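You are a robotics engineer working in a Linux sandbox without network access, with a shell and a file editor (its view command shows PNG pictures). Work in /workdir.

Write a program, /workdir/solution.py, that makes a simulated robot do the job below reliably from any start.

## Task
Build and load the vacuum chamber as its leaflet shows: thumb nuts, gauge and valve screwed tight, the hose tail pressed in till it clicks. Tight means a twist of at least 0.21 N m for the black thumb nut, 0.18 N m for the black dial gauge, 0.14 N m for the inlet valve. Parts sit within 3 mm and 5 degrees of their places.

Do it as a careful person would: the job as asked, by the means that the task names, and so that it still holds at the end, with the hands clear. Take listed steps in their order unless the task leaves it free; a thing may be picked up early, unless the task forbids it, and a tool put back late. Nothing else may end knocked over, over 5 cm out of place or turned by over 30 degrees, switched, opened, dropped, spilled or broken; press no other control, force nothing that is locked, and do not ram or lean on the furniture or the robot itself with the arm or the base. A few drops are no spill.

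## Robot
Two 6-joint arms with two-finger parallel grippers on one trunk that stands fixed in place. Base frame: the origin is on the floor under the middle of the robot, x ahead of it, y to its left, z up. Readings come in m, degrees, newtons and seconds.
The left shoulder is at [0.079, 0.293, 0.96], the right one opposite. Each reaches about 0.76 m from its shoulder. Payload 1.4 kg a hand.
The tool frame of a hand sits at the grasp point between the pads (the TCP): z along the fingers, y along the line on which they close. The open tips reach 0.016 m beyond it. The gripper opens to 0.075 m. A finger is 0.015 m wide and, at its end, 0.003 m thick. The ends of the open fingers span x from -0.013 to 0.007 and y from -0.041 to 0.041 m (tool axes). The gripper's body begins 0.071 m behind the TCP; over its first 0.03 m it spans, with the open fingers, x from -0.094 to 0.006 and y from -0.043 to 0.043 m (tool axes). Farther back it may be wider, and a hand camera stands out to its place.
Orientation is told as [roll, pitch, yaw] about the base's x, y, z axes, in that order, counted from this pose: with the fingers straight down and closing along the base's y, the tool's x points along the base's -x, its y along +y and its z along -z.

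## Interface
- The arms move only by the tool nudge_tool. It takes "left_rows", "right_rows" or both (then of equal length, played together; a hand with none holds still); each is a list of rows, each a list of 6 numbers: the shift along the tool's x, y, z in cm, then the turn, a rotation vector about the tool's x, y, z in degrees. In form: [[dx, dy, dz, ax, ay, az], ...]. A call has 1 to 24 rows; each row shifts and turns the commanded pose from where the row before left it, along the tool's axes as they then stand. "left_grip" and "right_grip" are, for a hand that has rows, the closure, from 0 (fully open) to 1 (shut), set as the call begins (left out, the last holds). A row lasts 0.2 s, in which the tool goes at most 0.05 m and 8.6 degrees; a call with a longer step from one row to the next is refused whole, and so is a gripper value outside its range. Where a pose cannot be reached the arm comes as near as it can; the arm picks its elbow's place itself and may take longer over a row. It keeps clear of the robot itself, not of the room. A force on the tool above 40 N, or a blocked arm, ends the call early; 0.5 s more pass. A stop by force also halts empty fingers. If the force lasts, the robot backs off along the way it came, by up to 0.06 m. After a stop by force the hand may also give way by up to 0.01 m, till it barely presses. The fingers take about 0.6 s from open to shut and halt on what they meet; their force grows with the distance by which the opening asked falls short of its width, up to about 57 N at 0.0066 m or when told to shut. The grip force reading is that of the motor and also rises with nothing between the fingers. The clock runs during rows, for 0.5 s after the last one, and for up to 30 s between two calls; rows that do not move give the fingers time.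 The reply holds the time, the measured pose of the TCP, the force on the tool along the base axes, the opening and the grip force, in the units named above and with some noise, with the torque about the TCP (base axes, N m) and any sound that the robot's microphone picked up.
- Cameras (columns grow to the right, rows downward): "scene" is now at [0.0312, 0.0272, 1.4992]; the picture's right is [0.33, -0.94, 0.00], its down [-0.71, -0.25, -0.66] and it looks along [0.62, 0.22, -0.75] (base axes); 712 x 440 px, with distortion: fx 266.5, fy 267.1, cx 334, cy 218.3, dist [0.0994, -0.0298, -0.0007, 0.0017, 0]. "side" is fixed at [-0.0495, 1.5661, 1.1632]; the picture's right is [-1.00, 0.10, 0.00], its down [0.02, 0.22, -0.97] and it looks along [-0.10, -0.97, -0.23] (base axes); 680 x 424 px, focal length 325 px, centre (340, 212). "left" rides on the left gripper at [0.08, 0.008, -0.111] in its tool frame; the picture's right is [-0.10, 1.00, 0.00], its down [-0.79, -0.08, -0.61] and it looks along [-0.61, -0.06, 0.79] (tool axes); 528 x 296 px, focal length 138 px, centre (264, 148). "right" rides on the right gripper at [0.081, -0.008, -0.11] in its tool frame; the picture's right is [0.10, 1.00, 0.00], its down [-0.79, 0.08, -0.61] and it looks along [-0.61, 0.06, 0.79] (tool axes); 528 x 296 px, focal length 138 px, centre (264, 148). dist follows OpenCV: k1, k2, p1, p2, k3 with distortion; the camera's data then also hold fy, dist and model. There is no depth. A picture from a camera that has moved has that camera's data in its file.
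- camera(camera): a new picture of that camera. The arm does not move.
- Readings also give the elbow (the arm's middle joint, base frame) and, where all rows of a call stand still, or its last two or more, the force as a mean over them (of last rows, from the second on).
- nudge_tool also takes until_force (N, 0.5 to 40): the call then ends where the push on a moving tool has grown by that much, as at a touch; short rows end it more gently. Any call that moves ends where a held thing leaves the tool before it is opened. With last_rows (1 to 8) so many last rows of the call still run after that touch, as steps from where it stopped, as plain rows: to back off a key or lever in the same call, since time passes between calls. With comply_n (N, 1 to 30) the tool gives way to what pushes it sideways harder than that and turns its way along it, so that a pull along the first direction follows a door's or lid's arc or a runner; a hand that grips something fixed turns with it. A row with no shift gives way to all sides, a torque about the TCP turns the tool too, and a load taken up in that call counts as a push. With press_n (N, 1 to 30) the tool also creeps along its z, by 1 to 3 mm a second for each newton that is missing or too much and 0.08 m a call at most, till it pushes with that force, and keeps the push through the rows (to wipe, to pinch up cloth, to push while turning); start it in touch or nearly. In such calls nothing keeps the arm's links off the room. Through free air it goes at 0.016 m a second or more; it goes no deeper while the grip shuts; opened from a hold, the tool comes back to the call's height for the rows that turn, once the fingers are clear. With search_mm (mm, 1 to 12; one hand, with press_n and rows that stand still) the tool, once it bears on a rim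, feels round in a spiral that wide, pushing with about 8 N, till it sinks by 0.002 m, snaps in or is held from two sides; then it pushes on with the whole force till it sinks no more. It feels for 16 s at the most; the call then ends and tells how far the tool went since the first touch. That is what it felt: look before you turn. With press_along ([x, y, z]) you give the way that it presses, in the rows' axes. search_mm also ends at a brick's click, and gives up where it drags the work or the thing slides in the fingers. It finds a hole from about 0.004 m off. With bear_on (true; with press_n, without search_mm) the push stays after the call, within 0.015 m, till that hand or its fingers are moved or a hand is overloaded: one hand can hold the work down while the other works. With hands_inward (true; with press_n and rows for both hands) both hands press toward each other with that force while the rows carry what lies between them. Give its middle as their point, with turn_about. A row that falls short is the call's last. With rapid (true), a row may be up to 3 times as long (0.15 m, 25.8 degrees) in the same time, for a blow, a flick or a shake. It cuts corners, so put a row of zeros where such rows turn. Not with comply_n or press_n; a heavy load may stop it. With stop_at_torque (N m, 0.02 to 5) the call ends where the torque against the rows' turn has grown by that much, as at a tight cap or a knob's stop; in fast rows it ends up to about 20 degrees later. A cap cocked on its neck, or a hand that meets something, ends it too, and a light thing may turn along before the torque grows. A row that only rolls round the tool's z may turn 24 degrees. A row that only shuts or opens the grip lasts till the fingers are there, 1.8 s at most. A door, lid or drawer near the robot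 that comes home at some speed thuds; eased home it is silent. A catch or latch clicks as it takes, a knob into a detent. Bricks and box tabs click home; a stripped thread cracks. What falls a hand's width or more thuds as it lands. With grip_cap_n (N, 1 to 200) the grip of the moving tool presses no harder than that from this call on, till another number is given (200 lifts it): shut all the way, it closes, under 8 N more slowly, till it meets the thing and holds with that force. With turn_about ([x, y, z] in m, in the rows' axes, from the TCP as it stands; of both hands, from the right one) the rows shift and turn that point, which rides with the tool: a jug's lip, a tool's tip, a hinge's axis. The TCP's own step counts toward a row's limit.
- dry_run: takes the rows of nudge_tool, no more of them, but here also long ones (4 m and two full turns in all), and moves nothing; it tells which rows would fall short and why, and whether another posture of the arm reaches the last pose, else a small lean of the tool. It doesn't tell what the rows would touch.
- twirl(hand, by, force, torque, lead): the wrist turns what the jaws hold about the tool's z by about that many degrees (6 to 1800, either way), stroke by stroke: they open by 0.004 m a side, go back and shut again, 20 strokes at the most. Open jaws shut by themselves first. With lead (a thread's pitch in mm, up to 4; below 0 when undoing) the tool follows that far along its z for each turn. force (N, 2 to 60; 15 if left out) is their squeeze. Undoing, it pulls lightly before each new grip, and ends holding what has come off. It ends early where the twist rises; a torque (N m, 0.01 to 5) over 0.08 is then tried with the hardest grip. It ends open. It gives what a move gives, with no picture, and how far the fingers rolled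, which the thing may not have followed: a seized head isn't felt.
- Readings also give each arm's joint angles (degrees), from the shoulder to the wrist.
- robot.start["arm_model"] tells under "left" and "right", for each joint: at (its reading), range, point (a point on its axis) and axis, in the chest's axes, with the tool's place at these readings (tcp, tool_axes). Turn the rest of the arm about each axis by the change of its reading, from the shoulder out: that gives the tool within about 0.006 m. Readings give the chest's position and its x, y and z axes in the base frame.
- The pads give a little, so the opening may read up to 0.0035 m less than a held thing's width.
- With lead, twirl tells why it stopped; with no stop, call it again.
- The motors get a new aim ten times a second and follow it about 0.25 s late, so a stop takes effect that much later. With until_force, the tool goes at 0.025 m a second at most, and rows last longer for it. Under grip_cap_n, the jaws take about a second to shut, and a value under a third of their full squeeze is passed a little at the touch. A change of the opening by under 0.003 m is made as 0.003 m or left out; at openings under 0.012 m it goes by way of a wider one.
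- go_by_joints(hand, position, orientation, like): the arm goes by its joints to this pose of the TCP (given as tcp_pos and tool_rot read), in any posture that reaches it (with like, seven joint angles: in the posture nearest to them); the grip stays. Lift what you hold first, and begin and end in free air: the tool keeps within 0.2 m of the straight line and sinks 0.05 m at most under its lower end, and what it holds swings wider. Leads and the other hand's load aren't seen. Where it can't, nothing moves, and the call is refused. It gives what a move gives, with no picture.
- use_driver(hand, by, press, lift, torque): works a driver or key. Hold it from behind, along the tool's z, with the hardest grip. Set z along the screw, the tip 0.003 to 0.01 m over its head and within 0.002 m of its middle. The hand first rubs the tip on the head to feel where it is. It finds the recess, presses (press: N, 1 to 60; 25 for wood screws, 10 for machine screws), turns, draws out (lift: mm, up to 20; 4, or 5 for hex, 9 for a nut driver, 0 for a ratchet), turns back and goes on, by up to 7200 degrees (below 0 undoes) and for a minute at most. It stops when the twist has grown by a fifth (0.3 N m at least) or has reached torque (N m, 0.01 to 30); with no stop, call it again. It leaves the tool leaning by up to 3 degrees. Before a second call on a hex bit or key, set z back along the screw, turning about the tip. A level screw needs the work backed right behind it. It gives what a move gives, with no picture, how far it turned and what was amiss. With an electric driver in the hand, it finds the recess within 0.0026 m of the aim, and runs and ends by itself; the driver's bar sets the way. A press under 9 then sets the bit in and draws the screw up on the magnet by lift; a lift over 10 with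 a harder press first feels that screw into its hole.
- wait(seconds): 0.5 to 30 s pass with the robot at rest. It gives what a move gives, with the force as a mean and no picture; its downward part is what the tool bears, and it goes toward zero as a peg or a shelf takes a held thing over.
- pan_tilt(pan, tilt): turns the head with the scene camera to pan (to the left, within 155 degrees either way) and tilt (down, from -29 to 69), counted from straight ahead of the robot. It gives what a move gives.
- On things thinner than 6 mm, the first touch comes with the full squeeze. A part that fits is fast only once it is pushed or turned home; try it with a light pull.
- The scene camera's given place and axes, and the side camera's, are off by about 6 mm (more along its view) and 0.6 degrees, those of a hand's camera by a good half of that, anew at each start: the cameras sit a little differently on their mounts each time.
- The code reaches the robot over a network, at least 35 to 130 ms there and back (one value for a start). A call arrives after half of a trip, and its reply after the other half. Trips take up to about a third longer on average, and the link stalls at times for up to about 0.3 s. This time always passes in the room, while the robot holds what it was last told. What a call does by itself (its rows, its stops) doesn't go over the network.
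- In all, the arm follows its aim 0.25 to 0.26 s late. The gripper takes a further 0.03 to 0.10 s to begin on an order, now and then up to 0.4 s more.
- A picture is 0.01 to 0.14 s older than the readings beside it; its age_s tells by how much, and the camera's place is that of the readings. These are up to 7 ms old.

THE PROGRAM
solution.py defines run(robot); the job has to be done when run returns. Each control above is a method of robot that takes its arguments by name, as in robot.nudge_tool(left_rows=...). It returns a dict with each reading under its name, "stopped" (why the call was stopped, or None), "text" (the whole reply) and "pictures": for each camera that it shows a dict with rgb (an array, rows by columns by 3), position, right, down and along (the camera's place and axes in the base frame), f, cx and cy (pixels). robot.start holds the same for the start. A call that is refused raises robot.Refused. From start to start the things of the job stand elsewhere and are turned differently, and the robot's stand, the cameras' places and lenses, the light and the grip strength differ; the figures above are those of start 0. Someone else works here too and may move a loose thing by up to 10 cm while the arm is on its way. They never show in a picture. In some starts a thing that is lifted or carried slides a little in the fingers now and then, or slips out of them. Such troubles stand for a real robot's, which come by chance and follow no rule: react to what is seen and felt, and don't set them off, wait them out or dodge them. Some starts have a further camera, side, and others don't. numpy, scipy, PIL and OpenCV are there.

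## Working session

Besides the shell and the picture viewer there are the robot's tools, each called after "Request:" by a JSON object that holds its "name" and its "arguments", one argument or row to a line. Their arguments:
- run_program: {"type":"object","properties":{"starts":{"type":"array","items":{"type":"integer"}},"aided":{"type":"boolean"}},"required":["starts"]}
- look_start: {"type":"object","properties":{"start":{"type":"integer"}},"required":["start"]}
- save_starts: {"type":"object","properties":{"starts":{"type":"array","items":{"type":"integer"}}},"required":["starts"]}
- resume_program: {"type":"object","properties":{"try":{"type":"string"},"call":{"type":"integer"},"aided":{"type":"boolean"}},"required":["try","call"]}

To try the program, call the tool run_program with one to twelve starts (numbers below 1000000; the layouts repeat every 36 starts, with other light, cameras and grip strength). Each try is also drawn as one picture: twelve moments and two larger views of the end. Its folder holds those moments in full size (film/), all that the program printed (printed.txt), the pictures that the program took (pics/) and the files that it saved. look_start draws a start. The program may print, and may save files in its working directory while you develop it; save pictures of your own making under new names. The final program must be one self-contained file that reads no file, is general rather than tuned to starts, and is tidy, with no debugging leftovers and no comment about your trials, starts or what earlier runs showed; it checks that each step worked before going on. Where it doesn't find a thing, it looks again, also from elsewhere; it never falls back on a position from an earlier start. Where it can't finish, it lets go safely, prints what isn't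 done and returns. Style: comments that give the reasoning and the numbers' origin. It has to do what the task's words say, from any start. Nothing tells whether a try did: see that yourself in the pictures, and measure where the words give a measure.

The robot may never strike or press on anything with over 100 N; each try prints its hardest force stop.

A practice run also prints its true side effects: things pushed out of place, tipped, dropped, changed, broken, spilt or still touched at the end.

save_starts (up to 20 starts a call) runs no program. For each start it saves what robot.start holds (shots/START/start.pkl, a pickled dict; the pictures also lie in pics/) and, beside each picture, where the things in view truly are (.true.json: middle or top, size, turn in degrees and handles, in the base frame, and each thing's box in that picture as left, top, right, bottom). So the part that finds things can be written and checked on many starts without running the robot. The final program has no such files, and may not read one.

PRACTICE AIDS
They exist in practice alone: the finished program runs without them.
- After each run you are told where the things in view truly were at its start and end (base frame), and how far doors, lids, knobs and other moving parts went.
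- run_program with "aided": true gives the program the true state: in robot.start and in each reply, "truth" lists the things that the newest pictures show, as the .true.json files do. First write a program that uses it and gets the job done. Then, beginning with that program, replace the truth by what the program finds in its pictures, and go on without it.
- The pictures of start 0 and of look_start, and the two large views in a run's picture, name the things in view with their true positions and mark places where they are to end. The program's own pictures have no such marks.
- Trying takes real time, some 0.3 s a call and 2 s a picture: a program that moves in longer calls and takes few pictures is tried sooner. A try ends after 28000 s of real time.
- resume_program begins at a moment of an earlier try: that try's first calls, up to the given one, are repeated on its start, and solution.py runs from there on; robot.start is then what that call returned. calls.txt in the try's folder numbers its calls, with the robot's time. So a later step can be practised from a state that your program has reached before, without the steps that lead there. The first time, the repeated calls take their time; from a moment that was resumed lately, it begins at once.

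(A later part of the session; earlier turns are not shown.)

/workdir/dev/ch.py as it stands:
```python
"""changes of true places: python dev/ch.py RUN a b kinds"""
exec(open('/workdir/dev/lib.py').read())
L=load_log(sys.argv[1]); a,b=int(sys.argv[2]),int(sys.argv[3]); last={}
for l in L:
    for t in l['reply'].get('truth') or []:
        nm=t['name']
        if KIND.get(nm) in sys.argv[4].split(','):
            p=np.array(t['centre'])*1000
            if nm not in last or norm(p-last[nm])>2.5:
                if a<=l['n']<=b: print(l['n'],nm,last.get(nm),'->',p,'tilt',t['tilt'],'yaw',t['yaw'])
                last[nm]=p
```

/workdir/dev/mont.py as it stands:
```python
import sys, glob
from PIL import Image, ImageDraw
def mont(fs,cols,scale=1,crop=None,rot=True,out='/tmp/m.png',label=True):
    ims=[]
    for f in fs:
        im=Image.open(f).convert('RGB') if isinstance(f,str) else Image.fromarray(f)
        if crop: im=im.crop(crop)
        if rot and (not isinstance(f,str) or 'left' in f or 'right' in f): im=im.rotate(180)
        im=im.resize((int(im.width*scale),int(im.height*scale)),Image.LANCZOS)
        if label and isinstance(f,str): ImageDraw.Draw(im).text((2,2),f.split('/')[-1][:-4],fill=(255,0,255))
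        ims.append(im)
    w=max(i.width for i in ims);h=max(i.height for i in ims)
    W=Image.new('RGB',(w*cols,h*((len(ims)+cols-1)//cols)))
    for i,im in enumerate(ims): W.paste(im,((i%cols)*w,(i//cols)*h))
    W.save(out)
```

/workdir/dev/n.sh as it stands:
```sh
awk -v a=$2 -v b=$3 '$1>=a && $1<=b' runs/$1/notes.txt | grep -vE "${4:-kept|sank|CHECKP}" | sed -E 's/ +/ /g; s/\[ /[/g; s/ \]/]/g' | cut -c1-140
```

```bash
cd /workdir && mkdir -p keep && for r in runs/039_start*; do b=$(basename $r); [ -d keep/$b ] || cp -r $r/pics keep/$b 2>/dev/null; done; ls keep | tr '\n' ' '; echo; bash dev/n.sh 039_start18 470 760 "kept|sank|anchor|target" | head -150
```

```text
037_start0 037_start1 037_start10 037_start15 037_start17 037_start7 037_start8 038_start11 038_start12 038_start14 038_start16 038_start2 038_start4 038_start9 039_start13 039_start14 039_start16 039_start18 039_start19 039_start20 039_start4 
 471 CHECKPOINT done washer wall 1005 clock 862.80
 471 PLAN nut left 0.53 18.00 30.00
 473 sight nut [-1.16 -2.44 0.34] 0.00 0.94 0.85
 475 sight nut [0. 0.37 0.87] 0.00 0.82 0.87
 476 at grasp [1.56 0.33 0.09] [0.04 0.01 0.21]
 477 opening 28.90 34.9
 479 held [0.05 0.08 0.07] [-0.08 -0.03 0.] 0.60 0.57 0.59 28.90
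 479 CHECKPOINT took nut wall 1017 clock 875.30
 481 held [0.04 0.06 0.01] [-0.01 0.81 0.] 0.78 0.77 0.59 28.90
 482 CHECKPOINT over nut wall 1024 clock 882.20
 484 held [0.01 0.18 0.03] [0.02 -0.47 0.01] 0.81 0.80 0.59 28.90
 484 miss [1.15 -1.7] -0.15 askew 0.26 above 10.56
 487 held [0.03 0.11 0.06] [0.04 -0.16 0.03] 0.82 0.81 0.59 28.90
 487 miss [-0.05 0.33] -0.11 askew 0.53 above 4.32
 488 hook touch [-3.72 0.22 0.23] tip -17.00 [0.5 0.5 1.5]
 489 hook swept2.5 [1.75 0.54 -3.71] tip -17.00 [-3.3 2.8 -0.2]
 490 hook level [-0.02 1.03 -12.75] tip -17.00 [-2.5 2.7 -1.1]
 491 hook tug [-0.69 0.6 -12.7] tip -17.00 [4.8 -4.5 -0.2]
 492 down [0.53 0.09 -0.85] [-0.18 0.27 0.1]
 496 SITS nut [0.38 -0.06 0.55] [-0.1 0.44 0.] 0.77 0.86
 496 CHECKPOINT done nut wall 1070 clock 903.80
 496 PLAN ring left 1.16 42.00 20.00
 498 sight ring [-2.38 -1.94 -0.] -0.00 0.89 0.61
 500 sight ring [-0.43 -0.66 0.] 0.00 0.92 0.61
 505 at grasp [-1.11 0.61 -3.83] [-0.02 -0.03 -0.17]
 506 opening 18.90 12.7
 509 held [-0.06 -0. -0.25] [-0.01 0.73 -0.] 0.88 0.68 0.43 18.90
 509 CHECKPOINT took ring wall 1090 clock 925.80
 511 watch 1.74 False [30.82 -186.89 37.17]
 514 held [-0.01 -0.07 -0.02] [0.01 -0.35 -0.] 0.89 0.86 0.43 18.90
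 515 CHECKPOINT over ring wall 1114 clock 942.50
 517 held [3.25 0.01 -0.79] [0.01 -0.21 0.] 0.56 0.50 0.43 18.90
 517 miss [-4.87 1.02] -0.01 askew 0.31 above 13.04
 523 held [-1.81 0.02 0.01] [-0.02 -1.5 0.] 0.70 0.49 0.43 18.90
 523 miss [1.48 -1.17] -0.01 askew 0.72 above 4.67
 533 SITS ring [-0.41 0.56 0.07] [0.09 0.94 -0.] 0.48 0.41
 533 CHECKPOINT done ring wall 1185 clock 962.80
 533 PLAN ring right 1.58 18.00 20.00
 535 sight ring [0.23 -0.08 0.] -0.00 0.75 0.61
 537 sight ring [0.08 -0.05 -0.] 0.00 0.71 0.61
 540 at grasp [0.18 -0.13 -0.22] [0.58 -0.05 -0.19]
 541 opening 19.20 9.9
 544 held [-0.38 -0.12 -0.49] [-0.01 -0.73 -0.] 0.90 0.72 0.44 19.20
 544 CHECKPOINT took ring wall 1201 clock 980.50
 547 watch 1.36 False [-158.1 137.4 45.58]
 550 held [-0.13 0.14 -0.2] [0. 1.16 0.] 0.96 0.94 0.44 19.20
 551 CHECKPOINT over ring wall 1229 clock 1002.90
 553 held [-1.05 0.06 0.47] [0.07 1.1 0.] 0.80 0.87 0.44 19.20
 553 miss [0.42 0.37] 0.01 askew 0.06 above 13.44
 556 held [0.09 0.03 -0.18] [0.05 1.34 -0.] 0.74 0.77 0.44 19.20
 556 miss [0.55 0.31] 0.00 askew 0.08 above 2.61
 564 SITS ring [-0.51 -0.09 1.93] [-0.3 0.59 0.] 0.77 0.60
 564 CHECKPOINT done ring wall 1254 clock 1015.80
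 564 PLAN valve left 0.68 24.00 19.00
 568 sight valve [0.9 -0.21 0.] 0.01 0.72 0.71
 570 sight valve [-0.02 -0.03 0.] 0.02 0.67 0.76
 577 at grasp [-0.33 0.38 0.45] [-0.36 0.56 -0.04]
 578 opening 17.80 34.2
 581 held [-0.72 -0.28 0.15] [-0.18 -0.25 0.14] 0.66 0.63 0.69 17.80
 581 CHECKPOINT took valve wall 1275 clock 1044.10
 582 watch 4.69 False [-11.82 -144.66 72.3]
 585 held [1.45 -0.53 -2.81] [-0.04 -1.04 0.08] 0.70 0.54 0.66 17.80
 586 CHECKPOINT over valve wall 1291 clock 1058.30
 588 held [-3.05 0.13 3.31] [-0.32 0.76 -0.43] 0.71 0.44 0.69 17.80
 588 miss [3.91 -3.18] -0.02 askew 1.10 above 16.82
 593 held [-0.08 0.15 0.13] [-0.22 -0.1 -0.19] 0.74 0.71 0.69 17.80
 593 miss [0.22 -0.89] -0.01 askew 0.36 above 8.97
 596 held [-0.12 -0.05 0.07] [-0.01 -0.46 0.15] 0.76 0.74 0.69 17.80
 596 miss [-0.14 0.81] -0.02 askew 0.70 above 9.27
 599 held [0.02 0.05 0.07] [-0.12 0.4 0.07] 0.71 0.73 0.69 17.80
 599 miss [0.19 0.32] -0.02 askew 0.58 above 9.04
 601 held [0.05 0.06 -0.] [-0.08 0.45 0.11] 0.71 0.73 0.69 17.80
 601 miss [0.2 0.29] -0.02 askew 0.58 above 9.11
 603 held [0.03 0.04 -0.02] [-0.1 0.49 0.1] 0.71 0.72 0.69 17.80
 603 miss [0.17 0.28] -0.02 askew 0.58 above 9.09
 605 held [0. 0.01 0.] [-0.02 0.69 0.13] 0.71 0.67 0.69 17.80
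 605 miss [0.52 0.] -0.01 askew 0.68 above 9.07
 605 FAILED the valve does not come to rest over its seat
 605 CHECKPOINT failed valve wall 1316 clock 1068.00
 609 watch 6.11 True [-11.68 -144.51 72.19]
 610 held [3.24 -0.19 -3.47] [0.52 -1.09 0.37] 0.70 0.56 0.66 17.80
 611 CHECKPOINT over valve wall 1328 clock 1082.20
 613 held [0.06 0.01 0.04] [-0.08 -0.3 -0.04] 0.70 0.71 0.69 17.80
 613 miss [0.14 -1.02] -0.01 askew 0.21 above 13.26
 619 held [-0.05 -0. 0.15] [-0. -0.46 0.09] 0.70 0.72 0.69 17.80
 619 miss [-0.42 0.5] -0.01 askew 0.16 above 5.14
 622 under 5.16 at [-0.25 -0.08 0.] [-0.78 0.67]
 623 down [-1.67 -0.12 -0.92] [-0.06 0.17 -0.13]
 628 SITS valve [-0.05 -0.06 -0.22] [-0.21 -0.02 1.19] 0.73 0.80
 628 CHECKPOINT done valve wall 1361 clock 1099.80
 628 PLAN gauge right 1.18 24.00 22.00
 632 sight gauge [-0.1 0.67 -0.01] -0.02 0.86 0.95
 634 sight gauge [-0.08 0.08 -0.] -0.02 0.87 0.93
 635 at grasp [-0.97 0.77 -0.84] [-0.22 0.18 0.45]
 636 opening 22.60 34.7
 639 held [-0.01 -0.03 -0.22] [0.05 -0.16 -0.03] 0.74 0.72 0.67 22.60
 639 CHECKPOINT took gauge wall 1379 clock 1121.20
 640 watch 4.03 False [-111.8 140.77 74.08]
 643 held [0.02 -0.03 -0.33] [-0.04 -0.27 -0.07] 0.67 0.70 0.67 22.60
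 644 CHECKPOINT over gauge wall 1399 clock 1138.20
 646 held [0.62 -0.01 0.39] [-0.36 -0.32 0.08] 0.56 0.54 0.66 22.60
 646 miss [0.57 1.19] 0.01 askew 0.29 above 11.75
 653 held [-0.01 0.09 -0.64] [0.53 0.13 -0.01] 0.70 0.55 0.67 22.60
 653 miss [0.93 0.02] 0.00 askew 0.53 above 0.79
 663 under 2.85 at [0.08 0.13 -0.] [0.57 0.67]
 667 held [0.25 -0.15 -0.12] [-0.04 0.55 -0.35] 0.71 0.69 0.66 22.60
 667 miss [-0.92 0.67] -0.00 askew 0.45 above 2.33
 681 under 2.76 at [-0.95 -0.45 0.] [-0.25 0.]
 685 held [-0.08 0.17 0.53] [-0.46 -1.46 0.35] 0.63 0.68 0.66 22.60
 685 miss [-1.26 -0.16] -0.00 askew 0.44 above 2.60
 688 under 2.39 at [-0.32 0.93 0.] [-0.06 -0.11]
 691 held [-0.23 0.19 0.84] [-0.43 -1.31 0.35] 0.65 0.52 0.66 22.60
 691 miss [0.03 -1.19] 0.02 askew 0.78 above 4.50
 700 under 2.27 at [-0.53 0.09 0.] [0.48 0.32]
 704 held [0.13 -0.17 -0.73] [0.33 1.23 -0.36] 0.67 0.54 0.66 22.60
 704 miss [0.65 0.32] -0.00 askew 0.75 above 2.61
 713 under 1.83 at [-0.07 -0.93 -0.] [0.91 -0.64]
 717 held [-0.19 0.21 0.62] [-0.3 -0.4 0.38] 0.64 0.61 0.66 22.60
 717 miss [1.56 1.15] -0.00 askew 0.85 above 6.49
 725 under 2.07 at [1.1 0.05 -0.] [1.31 -0.65]
 728 held [0.04 -0.05 0.] [-0.14 -0.95 0.01] 0.64 0.64 0.66 22.60
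 728 miss [-1.7 1.69] 0.01 askew 0.91 above 4.72
 730 under 2.97 at [0.3 1.69 0.] [-0.43 2.56]
 734 held [-0.01 -0.01 -0.09] [0.33 0.88 -0.08] 0.60 0.57 0.66 22.60
 734 miss [0.86 -2.14] 0.01 askew 0.54 above 8.11
 742 held [0.25 -0.13 -0.15] [-0.05 0.33 -0.23] 0.63 0.57 0.66 22.60
 742 miss [1.28 -1.34] -0.01 askew 0.78 above 2.37
 745 under 1.89 at [0.72 -0.24 -0.] [0.58 -0.65]
 748 held [-0.33 0.04 0.01] [-0.03 -0.29 0.07] 0.68 0.57 0.66 22.60
 748 miss [-0.09 1.12] 0.00 askew 0.54 above 4.72
 751 under 2.03 at [0.64 0.93 0.] [-0.31 0.92]
 754 FAILED the gauge does not go into its seat
 754 CHECKPOINT failed gauge wall 1655 clock 1282.40
 758 watch 5.11 True [-112.39 140.15 73.7]
 759 held [-0.79 0.12 -0.29] [0.17 -0.18 0.04] 0.66 0.68 0.67 22.60
 760 CHECKPOINT over gauge wall 1665 clock 1291.90
```

```bash
cd /workdir && python dev/ch.py 039_start18 400 1305 "ring,lid,base" 2>&1 | cut -c1-200 | tail -40; cat dev/lib.py | head -120
```

```text
1286 blue sealing ring [398.  -7. 886.] -> [450.  33. 888.] tilt 21 yaw -41.0
1286 blue sealing ring [450.  33. 888.] -> [398.  -7. 886.] tilt 0 yaw -146.0
1287 blue sealing ring [398.  -7. 886.] -> [450.  33. 888.] tilt 21 yaw -41.0
1287 blue sealing ring [450.  33. 888.] -> [398.  -7. 886.] tilt 0 yaw -146.0
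1288 blue sealing ring [398.  -7. 886.] -> [450.  33. 888.] tilt 21 yaw -41.0
1288 blue sealing ring [450.  33. 888.] -> [398.  -7. 886.] tilt 0 yaw -146.0
1289 blue sealing ring [398.  -7. 886.] -> [450.  32. 889.] tilt 28 yaw -37.0
1289 blue sealing ring [450.  32. 889.] -> [398.  -7. 886.] tilt 0 yaw -146.0
1290 blue sealing ring [398.  -7. 886.] -> [450.  32. 889.] tilt 29 yaw -38.0
1290 blue sealing ring [450.  32. 889.] -> [398.  -7. 886.] tilt 0 yaw -146.0
1291 blue sealing ring [398.  -7. 886.] -> [450.  32. 889.] tilt 29 yaw -38.0
1291 blue sealing ring [450.  32. 889.] -> [398.  -7. 886.] tilt 0 yaw -146.0
1292 blue sealing ring [398.  -7. 886.] -> [450.  32. 889.] tilt 29 yaw -38.0
1292 blue sealing ring [450.  32. 889.] -> [398.  -7. 886.] tilt 0 yaw -146.0
1293 blue sealing ring [398.  -7. 886.] -> [450.  32. 889.] tilt 29 yaw -38.0
1293 blue sealing ring [450.  32. 889.] -> [398.  -7. 886.] tilt 0 yaw -146.0
1294 blue sealing ring [398.  -7. 886.] -> [450.  32. 889.] tilt 29 yaw -38.0
1294 blue sealing ring [450.  32. 889.] -> [398.  -7. 886.] tilt 0 yaw -146.0
1295 blue sealing ring [398.  -7. 886.] -> [450.  32. 889.] tilt 29 yaw -38.0
1295 blue sealing ring [450.  32. 889.] -> [398.  -7. 886.] tilt 0 yaw -146.0
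1296 blue sealing ring [398.  -7. 886.] -> [450.  32. 889.] tilt 29 yaw -38.0
1296 blue sealing ring [450.  32. 889.] -> [398.  -7. 886.] tilt 0 yaw -146.0
1297 blue sealing ring [398.  -7. 886.] -> [450.  32. 889.] tilt 29 yaw -38.0
1297 blue sealing ring [450.  32. 889.] -> [398.  -7. 886.] tilt 0 yaw -146.0
1298 blue sealing ring [398.  -7. 886.] -> [450.  32. 889.] tilt 29 yaw -38.0
1298 blue sealing ring [450.  32. 889.] -> [398.  -7. 886.] tilt 0 yaw -146.0
1299 blue sealing ring [398.  -7. 886.] -> [450.  32. 889.] tilt 29 yaw -38.0
1299 blue sealing ring [450.  32. 889.] -> [398.  -7. 886.] tilt 0 yaw -146.0
1300 blue sealing ring [398.  -7. 886.] -> [450.  32. 889.] tilt 29 yaw -38.0
1300 blue sealing ring [450.  32. 889.] -> [398.  -7. 886.] tilt 0 yaw -146.0
1301 blue sealing ring [398.  -7. 886.] -> [450.  32. 889.] tilt 29 yaw -38.0
1301 blue sealing ring [450.  32. 889.] -> [398.  -7. 886.] tilt 0 yaw -146.0
1302 blue sealing ring [398.  -7. 886.] -> [450.  32. 889.] tilt 29 yaw -38.0
1302 blue sealing ring [450.  32. 889.] -> [398.  -7. 886.] tilt 0 yaw -146.0
1303 blue sealing ring [398.  -7. 886.] -> [450.  32. 889.] tilt 29 yaw -38.0
1303 blue sealing ring [450.  32. 889.] -> [398.  -7. 886.] tilt 0 yaw -146.0
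1304 blue sealing ring [398.  -7. 886.] -> [450.  32. 889.] tilt 29 yaw -38.0
1304 blue sealing ring [450.  32. 889.] -> [398.  -7. 886.] tilt 0 yaw -146.0
1305 blue sealing ring [398.  -7. 886.] -> [450.  32. 889.] tilt 29 yaw -38.0
1305 blue sealing ring [450.  32. 889.] -> [398.  -7. 886.] tilt 0 yaw -146.0
"""dev: loads src/*.py into one namespace and adds offline helpers"""
import glob, pickle, sys, os, json
sys.path.insert(0,'/workdir/dev')
for _f in sorted(glob.glob('/workdir/src/*.py')): exec(compile(open(_f).read(),_f,'exec'))
from mont import mont
np.set_printoptions(precision=3,suppress=True,linewidth=170)
def read_tool(s,h): return pose(Rotation.from_euler('xyz',s[h+'_tool_rot'],degrees=True).as_matrix()@FINGERS_DOWN,s[h+'_tcp_pos'])
def draw(v,items,scale=3,boxsize=None,centre=None,masked=True,rot=False,col=(255,0,255)):
    im=cv2.resize(v.rgb,None,fx=scale,fy=scale,interpolation=cv2.INTER_CUBIC); U=[np.zeros((0,2))]
    for m,T in items:
        o=Outline(v,m,T,[i for i in items if i[0] is not m and not isinstance(i[0][0],Wire)],masked); U.append(o.at)
        for u in (o.at+.5)*scale-.5: cv2.circle(im,(int(round(u[0])),int(round(u[1]))),0 if scale<4 else 1,col,-1)
    if boxsize is not None:
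        U=np.vstack(U); c=v.project(np.array(centre)) if centre is not None else (U.min(0)+U.max(0))/2 if len(U) else v.middle
        bw,bh=(boxsize,boxsize) if np.isscalar(boxsize) else boxsize
        x0=int(np.clip(c[0]*scale-bw/2,0,im.shape[1]-bw)); y0=int(np.clip(c[1]*scale-bh/2,0,im.shape[0]-bh)); im=im[y0:y0+bh,x0:x0+bw]
    return np.ascontiguousarray(im[::-1,::-1] if rot else im)
def shape_fit(views,poses,make,P,free,reach=1.5,iters=4,spread=(1,1,1,.2,.2,.2),masked=True,others=(),quiet=False):
    """shape parameters (mm) and one pose per view, each held toward its start"""
    P0=list(poses); W=np.diag(1/(np.array(spread)*np.repeat([MM,DEG],3))**2)
    for it in range(iters):
        nf=len(free); H=np.zeros((nf,nf)); bb=np.zeros(nf); st=[]; ss=0;sw=0
        for v,To,Tp in zip(views,poses,P0):
            mk=(lambda P: make(P,v)) if make.__code__.co_argcount==2 else make
            o=Outline(v,mk(P),To,others,masked); eye=inverse(o.to_camera)[:3,3]; Js=[]
            if len(o.at)<6: st.append((np.zeros((6,6)),np.zeros((6,nf)),np.zeros(6))); continue
            for k in free:
                X2=np.vstack([c for s in mk({**P,k:P[k]+1e-4}) for c in s.curves(eye)])[:,:3]
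                Js.append(((o.pixels(X2[o.shown])-o.at)*o.normals).sum(1)/1e-4 if len(X2)==len(o.shown) else np.zeros(len(o.at)))
            Js=np.stack(Js,1); d,w=o.measure(reach); w=o.weights*w/(1+(d/(reach*.5))**2)**2/.25; J=o.jacobian(); back=inverse(To)@Tp
            A=np.linalg.inv(J.T@(J*w[:,None])+W); B=J.T@(Js*w[:,None]); c=J.T@(w*d)+W@np.r_[back[:3,3],turn_vector(back)]
            H+=Js.T@(Js*w[:,None])-B.T@A@B; bb+=Js.T@(w*d)-B.T@A@c; st.append((A,B,c)); ss+=(w*d*d).sum(); sw+=w.sum()
        x=np.linalg.solve(H+np.eye(nf)*.3,bb)
        P={**P,**{k:P[k]+dx for k,dx in zip(free,x)}}; poses=[To@nudged(A@(c-B@x)) for To,(A,B,c) in zip(poses,st)]
    if not quiet: print({k:round(float(P[k]),2) for k in free},'rms',round(np.sqrt(ss/sw),3))
    return P,poses
def ortho(V,To,z,ext,res=.25,centre=(0,0),mode='median',hide=None):
    xs=np.arange(-ext,ext,res)+res/2; X=np.stack(np.meshgrid(xs+centre[0],-xs+centre[1]),-1); X=np.dstack([X,np.full(X.shape[:2],z)])*MM; out=[]
    for k,v in enumerate(V):
        T=To[k] if isinstance(To,list) else To
        uv=v.project(apply(T,X)); im=sample(v.rgb,uv).astype(np.float32); im[~v.usable(uv)]=np.nan; out.append(im)
    import warnings; warnings.simplefilter('ignore')
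    return np.nan_to_num((np.nanmedian if mode=='median' else np.nanmean)(out,0)).clip(0,255).astype(np.uint8)
def ticks(im,x0,y1,res,step=10):
    h,w=im.shape[:2]; im=np.ascontiguousarray(im)
    for x in np.arange(np.ceil(x0/step)*step,x0+w*res,step): u=int((x-x0)/res); cv2.line(im,(u,0),(u,8),(255,0,255)); cv2.putText(im,f'{x:.0f}',(u-8,20),0,.35,(255,0,255))
    for y in np.arange(np.floor(y1/step)*step,y1-h*res,-step): u=int((y1-y)/res); cv2.line(im,(0,u),(8,u),(255,0,255)); cv2.putText(im,f'{y:.0f}',(10,u+4),0,.35,(255,0,255))
    return im
class FakeLink:
    def __init__(s,start): s.readings=dict(start); s.pic=None
    def call(s,name,**k): return {'pictures':s.pic}
def replay(run,start=None):
    """arms and views of a logged run"""
    L=pickle.load(open(f'/workdir/runs/{run}/log.pkl','rb'))
    st=L[0]['start'] if 'start' in L[0] else pickle.load(open(f'/workdir/shots/{start}/start.pkl','rb'))
    link=FakeLink(st); arms={h:Arm(link,h) for h in ('left','right')}; V=[]
    for i,l in enumerate(L):
        if l['name']=='camera':
            c=l['args']['camera']; link.readings.update(l['state']); link.pic=l['pics']
            V.append(arms[c].look() if c in arms else View(l['pics'][c])); V[-1].index=i; V[-1].state=l['state']
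    return L,arms,V
def load1():
    """start 1 close-ups (009) and base views (006), bundle adjusted"""
    L,arms,V=replay('009_start1',1); L6,_,V6=replay('006_start1',1)
    cal,P,P6=pickle.load(open('/workdir/runs/009_start1/cal.pkl','rb'))
    for h in arms: arms[h].offsets,arms[h].mount=cal[h]
    for v,T in zip(V+V6,P+P6): v.T=T
    return arms,V,V6
def sideview(v,T,xr,zr,res=.25,y=0,step=None):
    """picture resampled on the plane y=const of frame T (mm)"""
    xs=np.arange(xr[0],xr[1],res)+res/2; zs=np.arange(zr[1],zr[0],-res)-res/2
    X,Z=np.meshgrid(xs,zs); P=np.dstack([X,0*X+y,Z])*MM
    uv=v.project(apply(T,P)); im=sample(v.rgb,uv); im[~v.usable(uv)]=0
    return ticks(im,xr[0],zr[1],res,step or (10 if res<.6 else 50))
def facing(v,x,y,z=.74):
    """frame at (x,y,z) whose -y points to the camera"""
    d=np.array([x,y])-v.T[:2,3]; return flat(x,y,z,np.arctan2(d[1],d[0])-np.pi/2)
def top(V,T,z,ext,res=.25,centre=(0,0),mode='median'): return ticks(ortho(V,T,z,ext,res,centre,mode),centre[0]-ext,centre[1]+ext,res)
def show(ims,cols,scale=1,out='/tmp/m.png'): mont([np.ascontiguousarray(i) for i in ims],cols,scale,rot=False,out=out)
def nearest(V,p,n,margin=12):
    vs=[v for v in V if v.arm and v.usable(v.project(np.array(p))+np.array([[0,0],[margin,0],[-margin,0],[0,margin],[0,-margin]])).all()]
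    return sorted(vs,key=lambda v:apply(inverse(v.T),p)[2])[:n]
def measure_part(V,make,P,T,free,n=12,others=(),h=.01,spread=(4,4,3,.5,.5,3),reaches=(4,3,2,1.5,1.5),masked=True):
    vs=nearest(V,T[:3,3]+h*EZ,n)
    for i in range(2):
        f=Fit(vs,make(P),T,spread,others,reaches=reaches if i==0 else (2,1.5),start=None if i==0 else f.T)
        P,poses=shape_fit(vs,[f.T]*len(vs),make,P,free,reach=2 if i==0 else 1.5,iters=4,spread=(1,1,1,.2,.2,.2),others=others,quiet=i==0)
    print('  at',f.T[:3,3]*1000,'yaw',yaw_of(f.T)/DEG,'tilt',tilt_of(f.T)/DEG,'match',round(f.match,2),len(vs))
    return P,vs,poses
from PIL import Image
def load_log(run):
    d=glob.glob(f'/workdir/runs/{int(run):03d}_*')[0] if str(run).isdigit() else f'/workdir/runs/{run}'
    L=pickle.load(open(d+'/log.pkl','rb')); state={}
    fs={c:sorted(glob.glob(d+f'/pics/*_{c}.png'),key=lambda f:int(os.path.basename(f).split('_')[0])) for c in ('left','right','scene','side')}
    for l in L:
        state={**state,**l['reply']}; l['state']=state
        for c,p in (l['reply'].get('pictures') or {}).items():
            if fs[c]: p['file']=fs[c].pop(0)
    return L
def with_rgb(pics): return {c:{**p,'rgb':np.array(Image.open(p['file']).convert('RGB'))} for c,p in pics.items() if 'file' in p}
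def log_views(L,cal=None):
    link=FakeLink({**L[0]['reply'],'pictures':with_rgb(L[0]['reply']['pictures'])}); arms={h:Arm(link,h) for h in ('left','right')}; V=[]
    if cal:
        for h in arms: arms[h].offsets,arms[h].mount,arms[h].chain.root=cal[h]
    for l in L:
        if l['name']=='camera':
            c=l['args']['camera']; link.readings.update(l['state']); link.pic=with_rgb(l['reply']['pictures'])
            V.append(arms[c].look() if c in arms else View(link.pic[c])); V[-1].n=l['n']; V[-1].state=l['state']
    return arms,V
KIND={'chamber base':'base','flat black gasket':'black gasket','red rim gasket':'red gasket','clear chamber tube':'tube','white blank cradle':'cradle','steel sinker weight':'sinker','chamber lid':'lid','maple pen blank':'blank','wide steel washer':'washer','blue sealing ring':'ring','black thumb nut':'nut'}
def truth(s):
    out={}
    for f in glob.glob(f'/workdir/shots/{s}/pics/*.true.json'):
        for t in json.load(open(f))['things']:
            k=KIND.get(t['name'],t['name']); T=flat(*t['centre'][:2],t['foot_top_z'][0],t['yaw']*DEG)
            if k=='lid': T=T@flat(0,-.0125,0)
            if not any(norm(T[:3,3]-U[:3,3])<.005 for U in out.get(k,[])): out.setdefault(k,[]).append(T)
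    return out
exec(open('/workdir/dev/tail.py').read().replace('Link.call=_call',''))
def note(*a): print(*[f'{x:.2f}' if isinstance(x,float) else x for x in a])
```

```bash
cd /workdir && cat src/f_parts.py; cat dev/rings.py; sed -n 120,200p dev/lib.py | cut -c1-200
```

```text
# ---------------------------------------------------------------------------
# The parts. Sizes (mm) were measured from close-up pictures. A part's origin is the
# middle of the face it stands on; the base's label and the gauge's dial face its -y.
# ---------------------------------------------------------------------------

TABLE = 0.74
LIGHT, BLUE, RED = (0.87, -0.35, 0.35), (-0.4, -0.5, 0.8), (-0.3, 0.95, 0)
STEEL_ON_BLUE, STEEL_ON_WOOD, BRASS = (0.94, 0.2, -0.3), (0, -0.7, 0.7), (0, 0.5, -0.85)
HAZE = (-0.3, -3, 1.5)  # the tube's tint is faint, so it counts threefold
FLOOR, ROD_TOP, VALVE_TOP = 12.8, 160, 43.7
RODS = [(0, 74), (-56.7, -47.6), (56.7, -47.6)]
POCKETS = (-24, 0, 24)
PORTS = {"gauge": (-32, 0), "valve": (32, 0)}


def mark(radius, z, **more):
    """A circle drawn on a face: the mouth of a hole."""
    return Round(radius, (z - 0.1, z), edges="t", clear=True, **more)


def base_solids():
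    solids = [Round(88, (0, FLOOR), tone=BLUE),
              Round(46.25, (FLOOR, 26.3), hole=43.65, edges="tT", tone=STEEL_ON_BLUE),
              box((-30.2, 30.2), (-76, -70.1), (FLOOR, 12.9), edges="t", tone=STEEL_ON_BLUE)]
    for side in (1, -1):
        solids.append(box((-30, 30), (-1.6, 1.6), (FLOOR, 20.7), at=(0, 17.75 * side), edges="t", tone=STEEL_ON_BLUE))
        solids.append(box((-1.7, 1.7), (-8, 8), (FLOOR, 20.7), at=(40.3 * side, 0), edges="t", tone=STEEL_ON_BLUE))
    for at in RODS:
        solids += [hexagon(7.6, (FLOOR, 18.4), at=at, edges="t", tone=STEEL_ON_BLUE),
                   Round(3.9, (18.4, 132), at=at, edges="s"), Round(3.9, (132, ROD_TOP), at=at, edges="ts")]
    return solids


def lid_solids():
    a = np.arange(72) * 5 * DEG
    circle = np.column_stack([np.cos(a), np.sin(a)])
    rim = np.vstack([63 * circle] + [14.1 * circle[::3] + at for at in RODS])
    solids = [Prism(rim[ConvexHull(rim).vertices], (0, 6), edges="t", tone=STEEL_ON_WOOD)]
    solids += [mark(4.6, 6, at=at, tone=DARK) for at in RODS]
    for at in PORTS.values():
        solids += [Round(18.3, (6, 6.5), at=at, edges="t", tone=BRASS), hexagon(15, (6.5, 16), at=at, edges=""),
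                   mark(7, 14.7, at=at, tone=DARK)]
    return solids


def cradle_walls():
    return ([box((-37.5, 37.5), (-2, 2), (0, 20), at=(0, 13 * side)) for side in (1, -1)]
            + [box((-1.2, 1.2), (-15, 15), (0, 20), at=(x, 0)) for x in (-36.3, -12, 12, 36.3)]
            + [box((-37.5, 37.5), (-15, 15), (0, 4))])


def stem(radius):
    """Its end is left out: over a hole, that is easily taken for the hole's rim."""
    return Round(radius, (-11, 0), edges="s")


def gauge_solids():
    dial = pose(turn(90 * DEG * EX), (0, 0, 41.8 * MM))
    return [Round(26.2, (-11.4, 11.2), frame=dial), box((-6.7, 6.7), (-6.7, 6.7), (3, 17), edges="s"),
            Round(9.5, (0, 3), edges="bs"), stem(5.9)]


def valve_solids():
    return [hexagon(11.4, (0, 8), edges="bs"), Round(10.9, (8, 30), edges="s"), Round(9.5, (30, VALVE_TOP), edges="ts"),
            mark(5, VALVE_TOP, tone=DARK), box((-16.5, 16.5), (-19, -14.7), (15.3, 24), tone=RED), stem(5.9)]


TRAY_TOP = 18
PEGS = [(56 * k, 0) for k in range(-2, 3)]
TRAY_PLACES = [("washer", (*at, 26.4)) for at in PEGS[:3]] + [("ring", (*at, 26.4)) for at in PEGS[3:]] + [
    ("gauge", (-106, 66, TRAY_TOP)), ("valve", (-48, 66, TRAY_TOP)), ("tail", (-3.7, 66, TRAY_TOP))] + [
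    ("blank", (38 + 45 * k, 66, 4.4)) for k in range(3)]

# kind: (solids as the cameras see them, how many times it repeats in a full turn; 0 for round)
SHAPES = {
    "base": (base_solids(), 1),
    "black gasket": ([Round(59.8, (0, 4), hole=48.5, edges="tbTB", tone=DARK)], 0),
    "cradle": ([box((-37.5, 37.5), (-15, 15), (0, 20), tone=LIGHT)] + [
        box((-10.2, 10.2), (-10.5, 10.5), (19.9, 20), at=(x, 0), edges="t", tone=DARK, clear=True) for x in POCKETS], 2),
    "blank": ([box((-10, 10), (-10, 10), (0, 79.5))], 4),
    "sinker": ([box((-38.8, 38.8), (-14.8, 14.8), (0, 12), edges="ts"), Round(6.5, (12, 24), edges="ts"),
                box((-38.4, 38.4), (-14.4, 14.4), (-0.05, 0), edges="b", clear=True)], 2),
    "tube": ([Glass(54, (0, 110), hole=48.8, edges="s", tone=HAZE, clear=True)], 0),
    "red gasket": ([Round(59.8, (0, 10), hole=46.8, edges="tbT", tone=RED)], 0),
    "lid": (lid_solids(), 1),
    "washer": ([Round(11, (0, 2), edges=""), mark(11, 2.1), mark(4.45, 2.1)], 0),
    "nut": ([Round(14.8, (5.9, 15.4), tone=DARK), Round(9, (0, 5.9), edges=""), mark(4, 15.4, tone=DARK),
             mark(8.6, -0.05, tone=BRASS), mark(4, -0.05, tone=DARK)], 0),
    "ring": ([Round(10, (0, 3), hole=6.8, edges="tbT", tone=BLUE)], 0),
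    "gauge": (gauge_solids(), 1),
    "valve": (valve_solids(), 1),
    "tail": ([Round(7.4, (0, 9.6)), Round(4.2, (9.6, 33), edges="ts"), stem(4.2)], 0),
    "rod": ([Round(3.9, (-12, 0), edges="s"), mark(3.9, 0.05)], 0),  # its free end
    "port": ([Round(13, (-9.5, -1.3), edges=""), mark(7, -1.25, tone=DARK)], 0),  # its top
    "tray": ([box((-141.6, 147.8), (-26, 94), (0, TRAY_TOP), edges="tb")], 1),
}
BODIES = {  # where what a finger meets differs from what a camera sees
    "cradle": cradle_walls(),
    "tube": SHAPES["tube"][0],
    "lid": [solid for solid in SHAPES["lid"][0] if not solid.clear] + [Round(20, (-12, 0))],
    "battens": [Round(70, (0, 8))],  # under the black gasket; a fingertip may rest on them
    "clutter": [box((190, 600), (-60, 130), (0, 45)), box((170, 600), (130, 400), (0, 100))],  # right of the tray
    "tray": SHAPES["tray"][0] + [Round(5.5, (TRAY_TOP, 26), at=at) for at in PEGS],
}
PLAINNESS = {"tube": 0.5, "base": 0.65, "lid": 0.65, "valve": 0.65, "gauge": 0.65}  # how well its edges show
# Other ways to lie after a fall, the easiest to right first: (tilt about y, turn about its own axis), in degrees.
# At 28, 105 and 150 degrees it stays only if propped; let go so, it drops into the rest listed before.
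RESTS = {"blank": [(90, 0)], "tube": [(90, 0)], "nut": [(28, 0), (90, 0), (105, 0), (180, 0)],
         "cradle": [(28, 0), (28, 90), (90, 0), (105, 0), (90, 90), (180, 0)],
         "sinker": [(28, 0), (28, 90), (90, 0), (90, 90), (124, 90), (150, 90), (180, 0)],
         "valve": [(60, 90), (90, -15), (90, -90), (90, -165), (116, 90), (180, 0)],
         "gauge": [(68, 0), (68, 180), (90, 90), (90, -90)], "tail": [(90, 0), (97, 0)]}
REVERSIBLE = ("blank", "washer", "ring", "black gasket", "tube")
STEMMED = ("valve", "gauge", "tail")  # these hardly stand on the table


class Thing:
    """A part or an obstacle, at the pose T."""

    def __init__(self, kind, T, body=None):
        self.kind, self.T = kind, T
        self.solids, self.symmetry = SHAPES.get(kind, ([], 1))
        self.body = body or BODIES.get(kind) or [s for s in self.solids if not s.clear]
        self.corners = np.vstack([apply(s.frame, np.column_stack([ring, np.full(len(ring), z)]))
                                  for s in self.body for ring in [s.footprint()]
                                  for z in np.linspace(s.low, s.high, int((s.high - s.low) / 0.03) + 2)])
        self.bounds, self.plainness = (self.corners.min(0), self.corners.max(0)), PLAINNESS.get(kind, 1)
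        self.middle, self.size = np.mean(self.bounds, 0), np.ptp(self.bounds, axis=0)
        self.fitted = self.on_tray = False  # built into the chamber; still in its place on the tray
        self.sought = False  # searched for since it was last handled: a fainter match will then do
        self.taken_from = T, False  # its pose, and whether on the tray, when it was last taken
        self.slack = self.twist = 0.0  # of a screw: its way down to its seat; the last twist read on it

    def distance(self, points, far):
        """Distance of points from the thing; any over `far` may be given as too small, but not under it."""
        p = apply(inverse(self.T), points)
        distance = norm(np.maximum(np.maximum(self.bounds[0] - p, p - self.bounds[1]), 0))
        near = distance < far
        if near.any():
            distance[near] = np.min([s.distance(p[near]) for s in self.body], 0)
        return distance

    def shadow_distance(self, points):
        """Distance of points from the thing as seen from above; negative inside its outline."""
        hull = ConvexHull(apply(self.T, self.corners)[:, :2]).equations
        return (points[..., :2] @ hull[:, :2].T + hull[:, 2]).max(-1)

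    def alike(self, T, any_turn=False):
        """The poses that look the same as T, or all its turns about its own axis."""
        step = 2 * np.pi / self.symmetry if self.symmetry and not any_turn else 10 * DEG
        return [T @ flat(yaw=yaw) for yaw in np.arange(0, 2 * np.pi - 1e-6, step)]

    def rests(self):
        """The rotations in which it can lie, upright first."""
        return [turn(tilt * DEG * EY) @ turn(spin * DEG * EZ) for tilt, spin in [(0, 0)] + RESTS.get(self.kind, [])]

    def laid_out(self, rest, place, step=30 * DEG, every=False):
        """Its poses on a level place, in a rest turned `every` way, or each way that looks different."""
        repeats = 1 if every or abs(rest[2, 2]) < 0.99 else self.symmetry or 360
        T = pose(rest, -np.r_[(rest @ self.middle)[:2], (self.corners @ rest[2]).min()])
        return [flat(*place, yaw) @ T for yaw in np.arange(0, 2 * np.pi / repeats - 1e-6, step)]

    def right_way_up(self, T):
        flip = pose(turn(np.pi * EX), 2 * self.middle[2] * EZ)
        return T @ flip if self.kind in REVERSIBLE and T[2, 2] < -0.1 else T


def tray_parts(tray):
    parts = [Thing(kind, tray.T @ pose(at=np.array(at) * MM)) for kind, at in TRAY_PLACES]
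    for part in parts:
        part.on_tray = True
    return parts


def joined(main, parts):
    """The solids of a thing and of the parts on it, in its own axes."""
    return [solid.moved(inverse(main.T) @ thing.T) for thing in (main, *parts) for solid in thing.solids]
exec(open('/workdir/dev/lib.py').read())
np.set_printoptions(precision=1)
for run in ['036_start3','036_start5','036_start6','037_start0','037_start1','037_start7','037_start17']:
    L=load_log(run); N=open(f'/workdir/runs/{run}/notes.txt').read().splitlines(); byn={l['n']:l for l in L}
    for i,l in enumerate(N):
        if 'CHECKPOINT done ring' in l:
            n=int(l.split()[0]); out=[]
            side=byn[n]['args'].get('camera','right'); T=read_tool(byn[n]['state'],side if side!='scene' else 'right'); line=T[:3,1]; A=flat(0,0,0,np.arctan2(-line[0],line[1]))[:3,:3]
            op,side=max((k,s) for k in range(n-99,n) for s in("left","right") if byn[k]["state"][s+"_opening"]<.023); line=read_tool(byn[op]["state"],side)[:3,1]; A=flat(0,0,0,np.arctan2(-line[0],line[1]))[:3,:3]
            for k in (op-1,op,op+1,n):
                tr=true_at(L,k)
                if 'ring' not in tr or 'base' not in tr: out.append(None); continue
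                b=tr['base'][0]; B=flat(*b['centre'][:2],TABLE,b['yaw']*DEG)
                d,t=min((((t['centre']-apply(B,[x*MM,0,.1472]))*1000,t['tilt']) for t in tr['ring'] for x in ((32,) if any('done ring' in m for m in N[:i]) else (-32,))),key=lambda a:norm(a[0]))
                out.append(f'{d@A} {t}')
            print(run,n,*out,[m.split('SITS ring')[1] for m in N[i-3:i] if 'SITS' in m],round(byn[op]['state'][f'{side}_opening']*1000,1))
def note(*a): print(*[f'{x:.2f}' if isinstance(x,float) else x for x in a])
def checkpoint(*a): pass
def snapshot(*a): pass
class NoRobot: start={}
def load_state(run,n,cls=None):
    d=glob.glob(f'/workdir/runs/{int(run):03d}_*')[0] if str(run).isdigit() else f'/workdir/runs/{run}'
    return undump(cls or globals().get('Job',Cell),NoRobot(),pickle.load(open(f'{d}/state_{n}.pkl','rb')))
def view_at(L,c,n):
    l=[l for l in L if l['n']==n and l['name']=='camera'][0]; side=l['args']['camera']
    c.link.readings.update(l['state']); pics=with_rgb(l['reply']['pictures']); c.link.call=lambda *a,**k:{'pictures':pics}
    v=c.look({a.side:a for a in c.arms}.get(side)); v.n=n; return v
def cams(L): return [(l['n'],l['args']['camera'][0]) for l in L if l['name']=='camera']
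def crop(v,p,scale=8,size=(640,480),items=(),rot=True):
    return draw(v,list(items),scale,size,np.array(p),rot=rot)
def load_snaps(run): return {d['n']:d for d in pickle.load(open(f'/workdir/runs/{run}/snaps.pkl','rb'))}
def from_snap(L,d):
    """cell, worker, seat and the views of one sight_seat"""
    d=copy.deepcopy(d); c=undump(Job,NoRobot(),d); s=dict(d['seat']); kind,T,eyes=s.pop('kind'),s.pop('T'),s.pop('eyes')
    seat=Seat.__new__(Seat); seat.__dict__.update(s); seat.target=Thing(kind,T) if kind in('rod','port') else c.one(kind)
    V=[view_at(L,c,d['n']+1+k) for k in range(len(eyes))]; seat.eyes=[v.arm for v in V]
    return c,V[0].arm,seat,V
def true_at(L,n):
    out={}
    for t in [l for l in L if l['n']==n][0]['reply'].get('truth') or []: out.setdefault(KIND.get(t['name'],t['name']),[]).append(t)
    return out
def scatter(x,y,c=None,ylim=None,size=(500,400),title=''):
    x,y=np.array(x,float),np.array(y,float); w,h=size; im=np.full((h,w,3),255,np.uint8); x0,x1=np.percentile(x,[0,100]); y0,y1=ylim or (y.min(),y.max())
    U=lambda a:int(30+(a-x0)/(x1-x0)*(w-40)); V=lambda b:int(h-20-(b-y0)/(y1-y0)*(h-30))
    for a in np.linspace(x0,x1,7): cv2.line(im,(U(a),0),(U(a),h-20),(220,)*3); cv2.putText(im,f'{a:.1f}',(U(a)-12,h-6),0,.35,(0,0,0))
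    for b in np.linspace(y0,y1,7): cv2.line(im,(30,V(b)),(w,V(b)),(220,)*3); cv2.putText(im,f'{b:.1f}',(0,V(b)+4),0,.35,(0,0,0))
    for k,(a,b) in enumerate(zip(x,y)): t=0 if c is None else float(np.clip(c[k],0,1)); cv2.circle(im,(U(a),V(b)),1,(int(255*t),0,int(255*(1-t))),-1)
    cv2.putText(im,title,(40,20),0,.5,(0,0,0)); return im
```

```bash
cd /workdir && sed -i "s/^for run in \[.*\]:/for run in sys.argv[1:]:/" dev/rings.py && python dev/rings.py 039_start4 039_start16 039_start18 039_start19 039_start20 038_start2 038_start9 038_start11 038_start12 037_start0 037_start1 037_start7 037_start17 036_start3 036_start5 036_start6 2>&1 | sed -E 's/ +/ /g; s/\[ /[/g' | cut -c1-220
```

```text
039_start4 806 [0.3 -0.4 2.8] 1 [0.3 -0.4 2.8] 1 [-0.3 0.4 -1.2] 0 [-0.3 0.4 -1.2] 0 [' [0.81 0.26 0.59] [-0.19 0.76 0. ] 0.56 0.43'] 19.0
039_start4 837 [0.9 0.6 2.8] 0 [0.9 0.6 2.8] 0 [0.4 -0.2 0.8] 7 [0.4 -0.2 0.8] 7 [' [1.42 0.92 1.37] [1.6 -0.95 -0. ] 0.79 0.43'] 19.0
039_start16 500 [1.1 0.5 2.8] 1 [1.1 0.5 2.8] 1 [1.1 0.5 0.8] 10 [1.1 0.5 0.8] 10 [] 19.5
039_start18 533 [-5.9 -0.8 8.8] 1 [-5. -0.3 8.8] 1 [-2.8 -0.2 0.8] 11 [-2.8 -0.2 0.8] 11 [' [-0.41 0.56 0.07] [0.09 0.94 -0. ] 0.48 0.41'] 18.9
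039_start18 564 [-0.8 1.5 2.8] 1 [-0.8 1.5 2.8] 1 [-0.8 1.5 -1.2] 0 [-0.8 1.5 -1.2] 0 [' [-0.51 -0.09 1.93] [-0.3 0.59 0. ] 0.77 0.60'] 19.2
039_start19 544 [1.1 -0.4 0.8] 7 [1.1 -0.4 0.8] 7 [1.1 -0.4 0.8] 7 [1.1 -0.4 0.8] 7 [' [0.05 -0.45 0.73] [-0.37 0.05 0. ] 0.57 0.44'] 20.9
039_start19 576 [1.3 0.3 0.8] 6 [1.3 0.3 0.8] 6 [1.3 0.3 0.8] 6 [1.3 0.3 0.8] 6 [' [-0.65 -0.56 1.95] [1.34 1.6 -0. ] 0.61 0.61'] 20.9
039_start20 661 [1.5 0.3 2.8] 1 [1.5 0.3 2.8] 1 [1.5 0.3 -1.2] 0 [1.5 0.3 -1.2] 0 [' [-0.42 -0.84 2.19] [-1.25 0.39 0. ] 0.57 0.62'] 19.3
039_start20 691 [0.7 -1. 3.8] 1 [0.7 -1. 3.8] 1 [0.7 -1. -0.2] 6 [0.7 -1. -0.2] 6 [' [1.67 0.51 1.13] [-0.1 0.04 0. ] 0.66 0.47'] 19.3
038_start2 723 [0.5 -0.9 4.8] 0 [0.5 -0.9 4.8] 0 [0.5 -0.9 0.8] 6 [0.5 -0.9 0.8] 6 [' [0.97 0.54 1.65] [1.67 -2.22 0. ] 0.66 0.74'] 19.4
038_start2 761 [-2.2 -0.5 3.8] 1 [-2.2 -0.5 3.8] 1 [-0.8 -0.6 -1.2] 0 [-0.8 -0.6 -1.2] 0 [' [0.57 0.83 0.1 ] [0.1 0.43 -0. ] 0.64 0.46'] 19.8
038_start9 572 [0.6 -2. 8.8] 1 [0.6 -2. 8.8] 1 [0.6 -2. 0.8] 7 [0.6 -2. 0.8] 7 [' [0.48 -2.22 1.3 ] [0.08 0.19 -0. ] 0.63 0.46'] 18.9
038_start9 604 [-0.4 0.2 3.8] 0 [-0.4 0.2 3.8] 0 [-0.4 0.2 -1.2] 0 [-0.4 0.2 -1.2] 0 [' [0.83 0.35 0.1 ] [0.45 0.5 -0. ] 0.68 0.51'] 19.2
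038_start11 644 [0. 1.2 3.8] 1 [0. 1.2 3.8] 1 [0.8 0.6 -1.2] 0 [0.8 0.6 -1.2] 0 [' [0.2 -0.28 1.33] [-0.03 -0.01 -0. ] 0.65 0.57'] 19.5
038_start11 678 [-1.6 -0. 6.8] 2 [-1.6 -0. 6.8] 2 [-1.6 -0. 0.8] 7 [-1.6 -0. 0.8] 7 [' [-0.73 -1.35 1.76] [0.39 1.53 0. ] 0.68 0.61'] 18.9
038_start12 827 [1.5 -1.4 6.8] 2 [1.5 -1.4 6.8] 2 [1.1 -0.5 -1.2] 0 [1.1 -0.5 -1.2] 0 [' [0.48 -0.61 0.37] [-0.55 -0.44 0. ] 0.56 0.41'] 19.5
038_start12 870 [-1.7 -1.3 3.8] 1 [-1.7 -1.3 3.8] 1 [-1.7 -1.3 0.8] 7 [-1.7 -1.3 0.8] 7 [' [0.3 -0.35 0.47] [-0.19 -0.28 0. ] 0.48 0.46'] 19.6
037_start0 780 [1.6 -1.2 3.8] 1 [1.6 -1.2 3.8] 1 [0.9 -1.9 0.8] 12 [0.9 -1.9 0.8] 12 [' [1.59 -0.38 1.78] [0.25 -0.01 -0. ] 0.58 0.61'] 19.5
037_start0 808 [-1. 0.5 2.8] 1 [-1. 0.5 2.8] 1 [-1. 0.5 -1.2] 0 [-1. 0.5 -1.2] 0 [' [-0.16 -0.11 -0.18] [0.02 0.14 -0. ] 0.63 0.53'] 19.0
037_start1 585 [-0.3 -1.3 2.8] 1 [-0.3 -1.3 2.8] 1 [-0.3 -1.3 -1.2] 0 [-0.3 -1.3 -1.2] 0 [' [0.08 -0.22 0.31] [0.21 0.15 -0. ] 0.58 0.45'] 19.5
037_start1 612 [-2.3 0.3 3.8] 1 [-2.3 0.3 3.8] 1 [-2.3 0.3 0.8] 8 [-2.3 0.3 0.8] 8 [' [-0.14 0.04 -0.02] [0.05 0.12 -0. ] 0.57 0.46'] 19.5
037_start7 716 [-0.4 0.4 4.8] 1 [-0.4 0.4 4.8] 1 [-0.4 0.4 -1.2] 0 [-0.4 0.4 -1.2] 0 [' [-0.04 0.6 0.91] [0.2 0.34 -0. ] 0.56 0.41'] 19.2
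037_start7 739 [-3.1 -0.5 5.8] 0 [-3.1 -0.5 5.8] 0 [-2.3 -1. 0.8] 7 [-2.3 -1. 0.8] 7 [' [0.07 -0.27 -0.06] [-0.03 0.22 -0. ] 0.57 0.43'] 19.2
037_start17 649 [-2.1 -0.7 2.8] 1 [-2.1 -0.7 2.8] 1 [-1.4 -1.4 0.8] 6 [-1.4 -1.4 0.8] 6 [' [0.18 -0.41 -0.17] [-0.26 0.08 0. ] 0.62 0.47'] 19.1
037_start17 672 [-2.1 0.8 4.8] 0 [-2.1 0.8 4.8] 0 [-1.4 0. 0.8] 7 [-1.4 0. 0.8] 7 [' [-0.57 -0.05 -0.56] [0.24 -0.16 -0. ] 0.63 0.51'] 19.1
036_start3 1317 [1.3 1.8 2.8] 0 [1.3 1.8 2.8] 0 [0.6 1.1 -0.2] 7 [0.6 1.1 0.8] 7 [] 19.3
036_start5 1466 [0.9 0.6 5.8] 1 [0.9 0.6 5.8] 1 [0.9 0.6 0.8] 8 [0.9 0.6 0.8] 8 [' [0.33 0.45 2.04] [0.34 -0.62 0. ] 0.80 0.61'] 19.2
036_start5 1497 [0.1 1.1 8.8] 1 [0.1 1.1 8.8] 1 [0.1 1.1 -0.2] 6 [0.1 1.1 -0.2] 6 [' [0.02 0.77 1.07] [0.09 0.05 -0. ] 0.66 0.48'] 19.2
036_start6 867 [-0.5 1.6 2.8] 0 [-0.5 1.6 2.8] 0 [-1. 0.7 -0.2] 6 [-1. 0.7 -0.2] 6 [' [-0.26 1.3 1.23] [0.25 0.01 -0. ] 0.80 0.52'] 19.2
036_start6 894 [-1.6 0.8 4.8] 1 [-1.6 0.8 4.8] 1 [-0.7 0.3 -1.2] 0 [-0.7 0.3 -1.2] 0 [' [0.15 -0.18 -0.07] [-0.13 0.4 -0. ] 0.64 0.46'] 19.0
```

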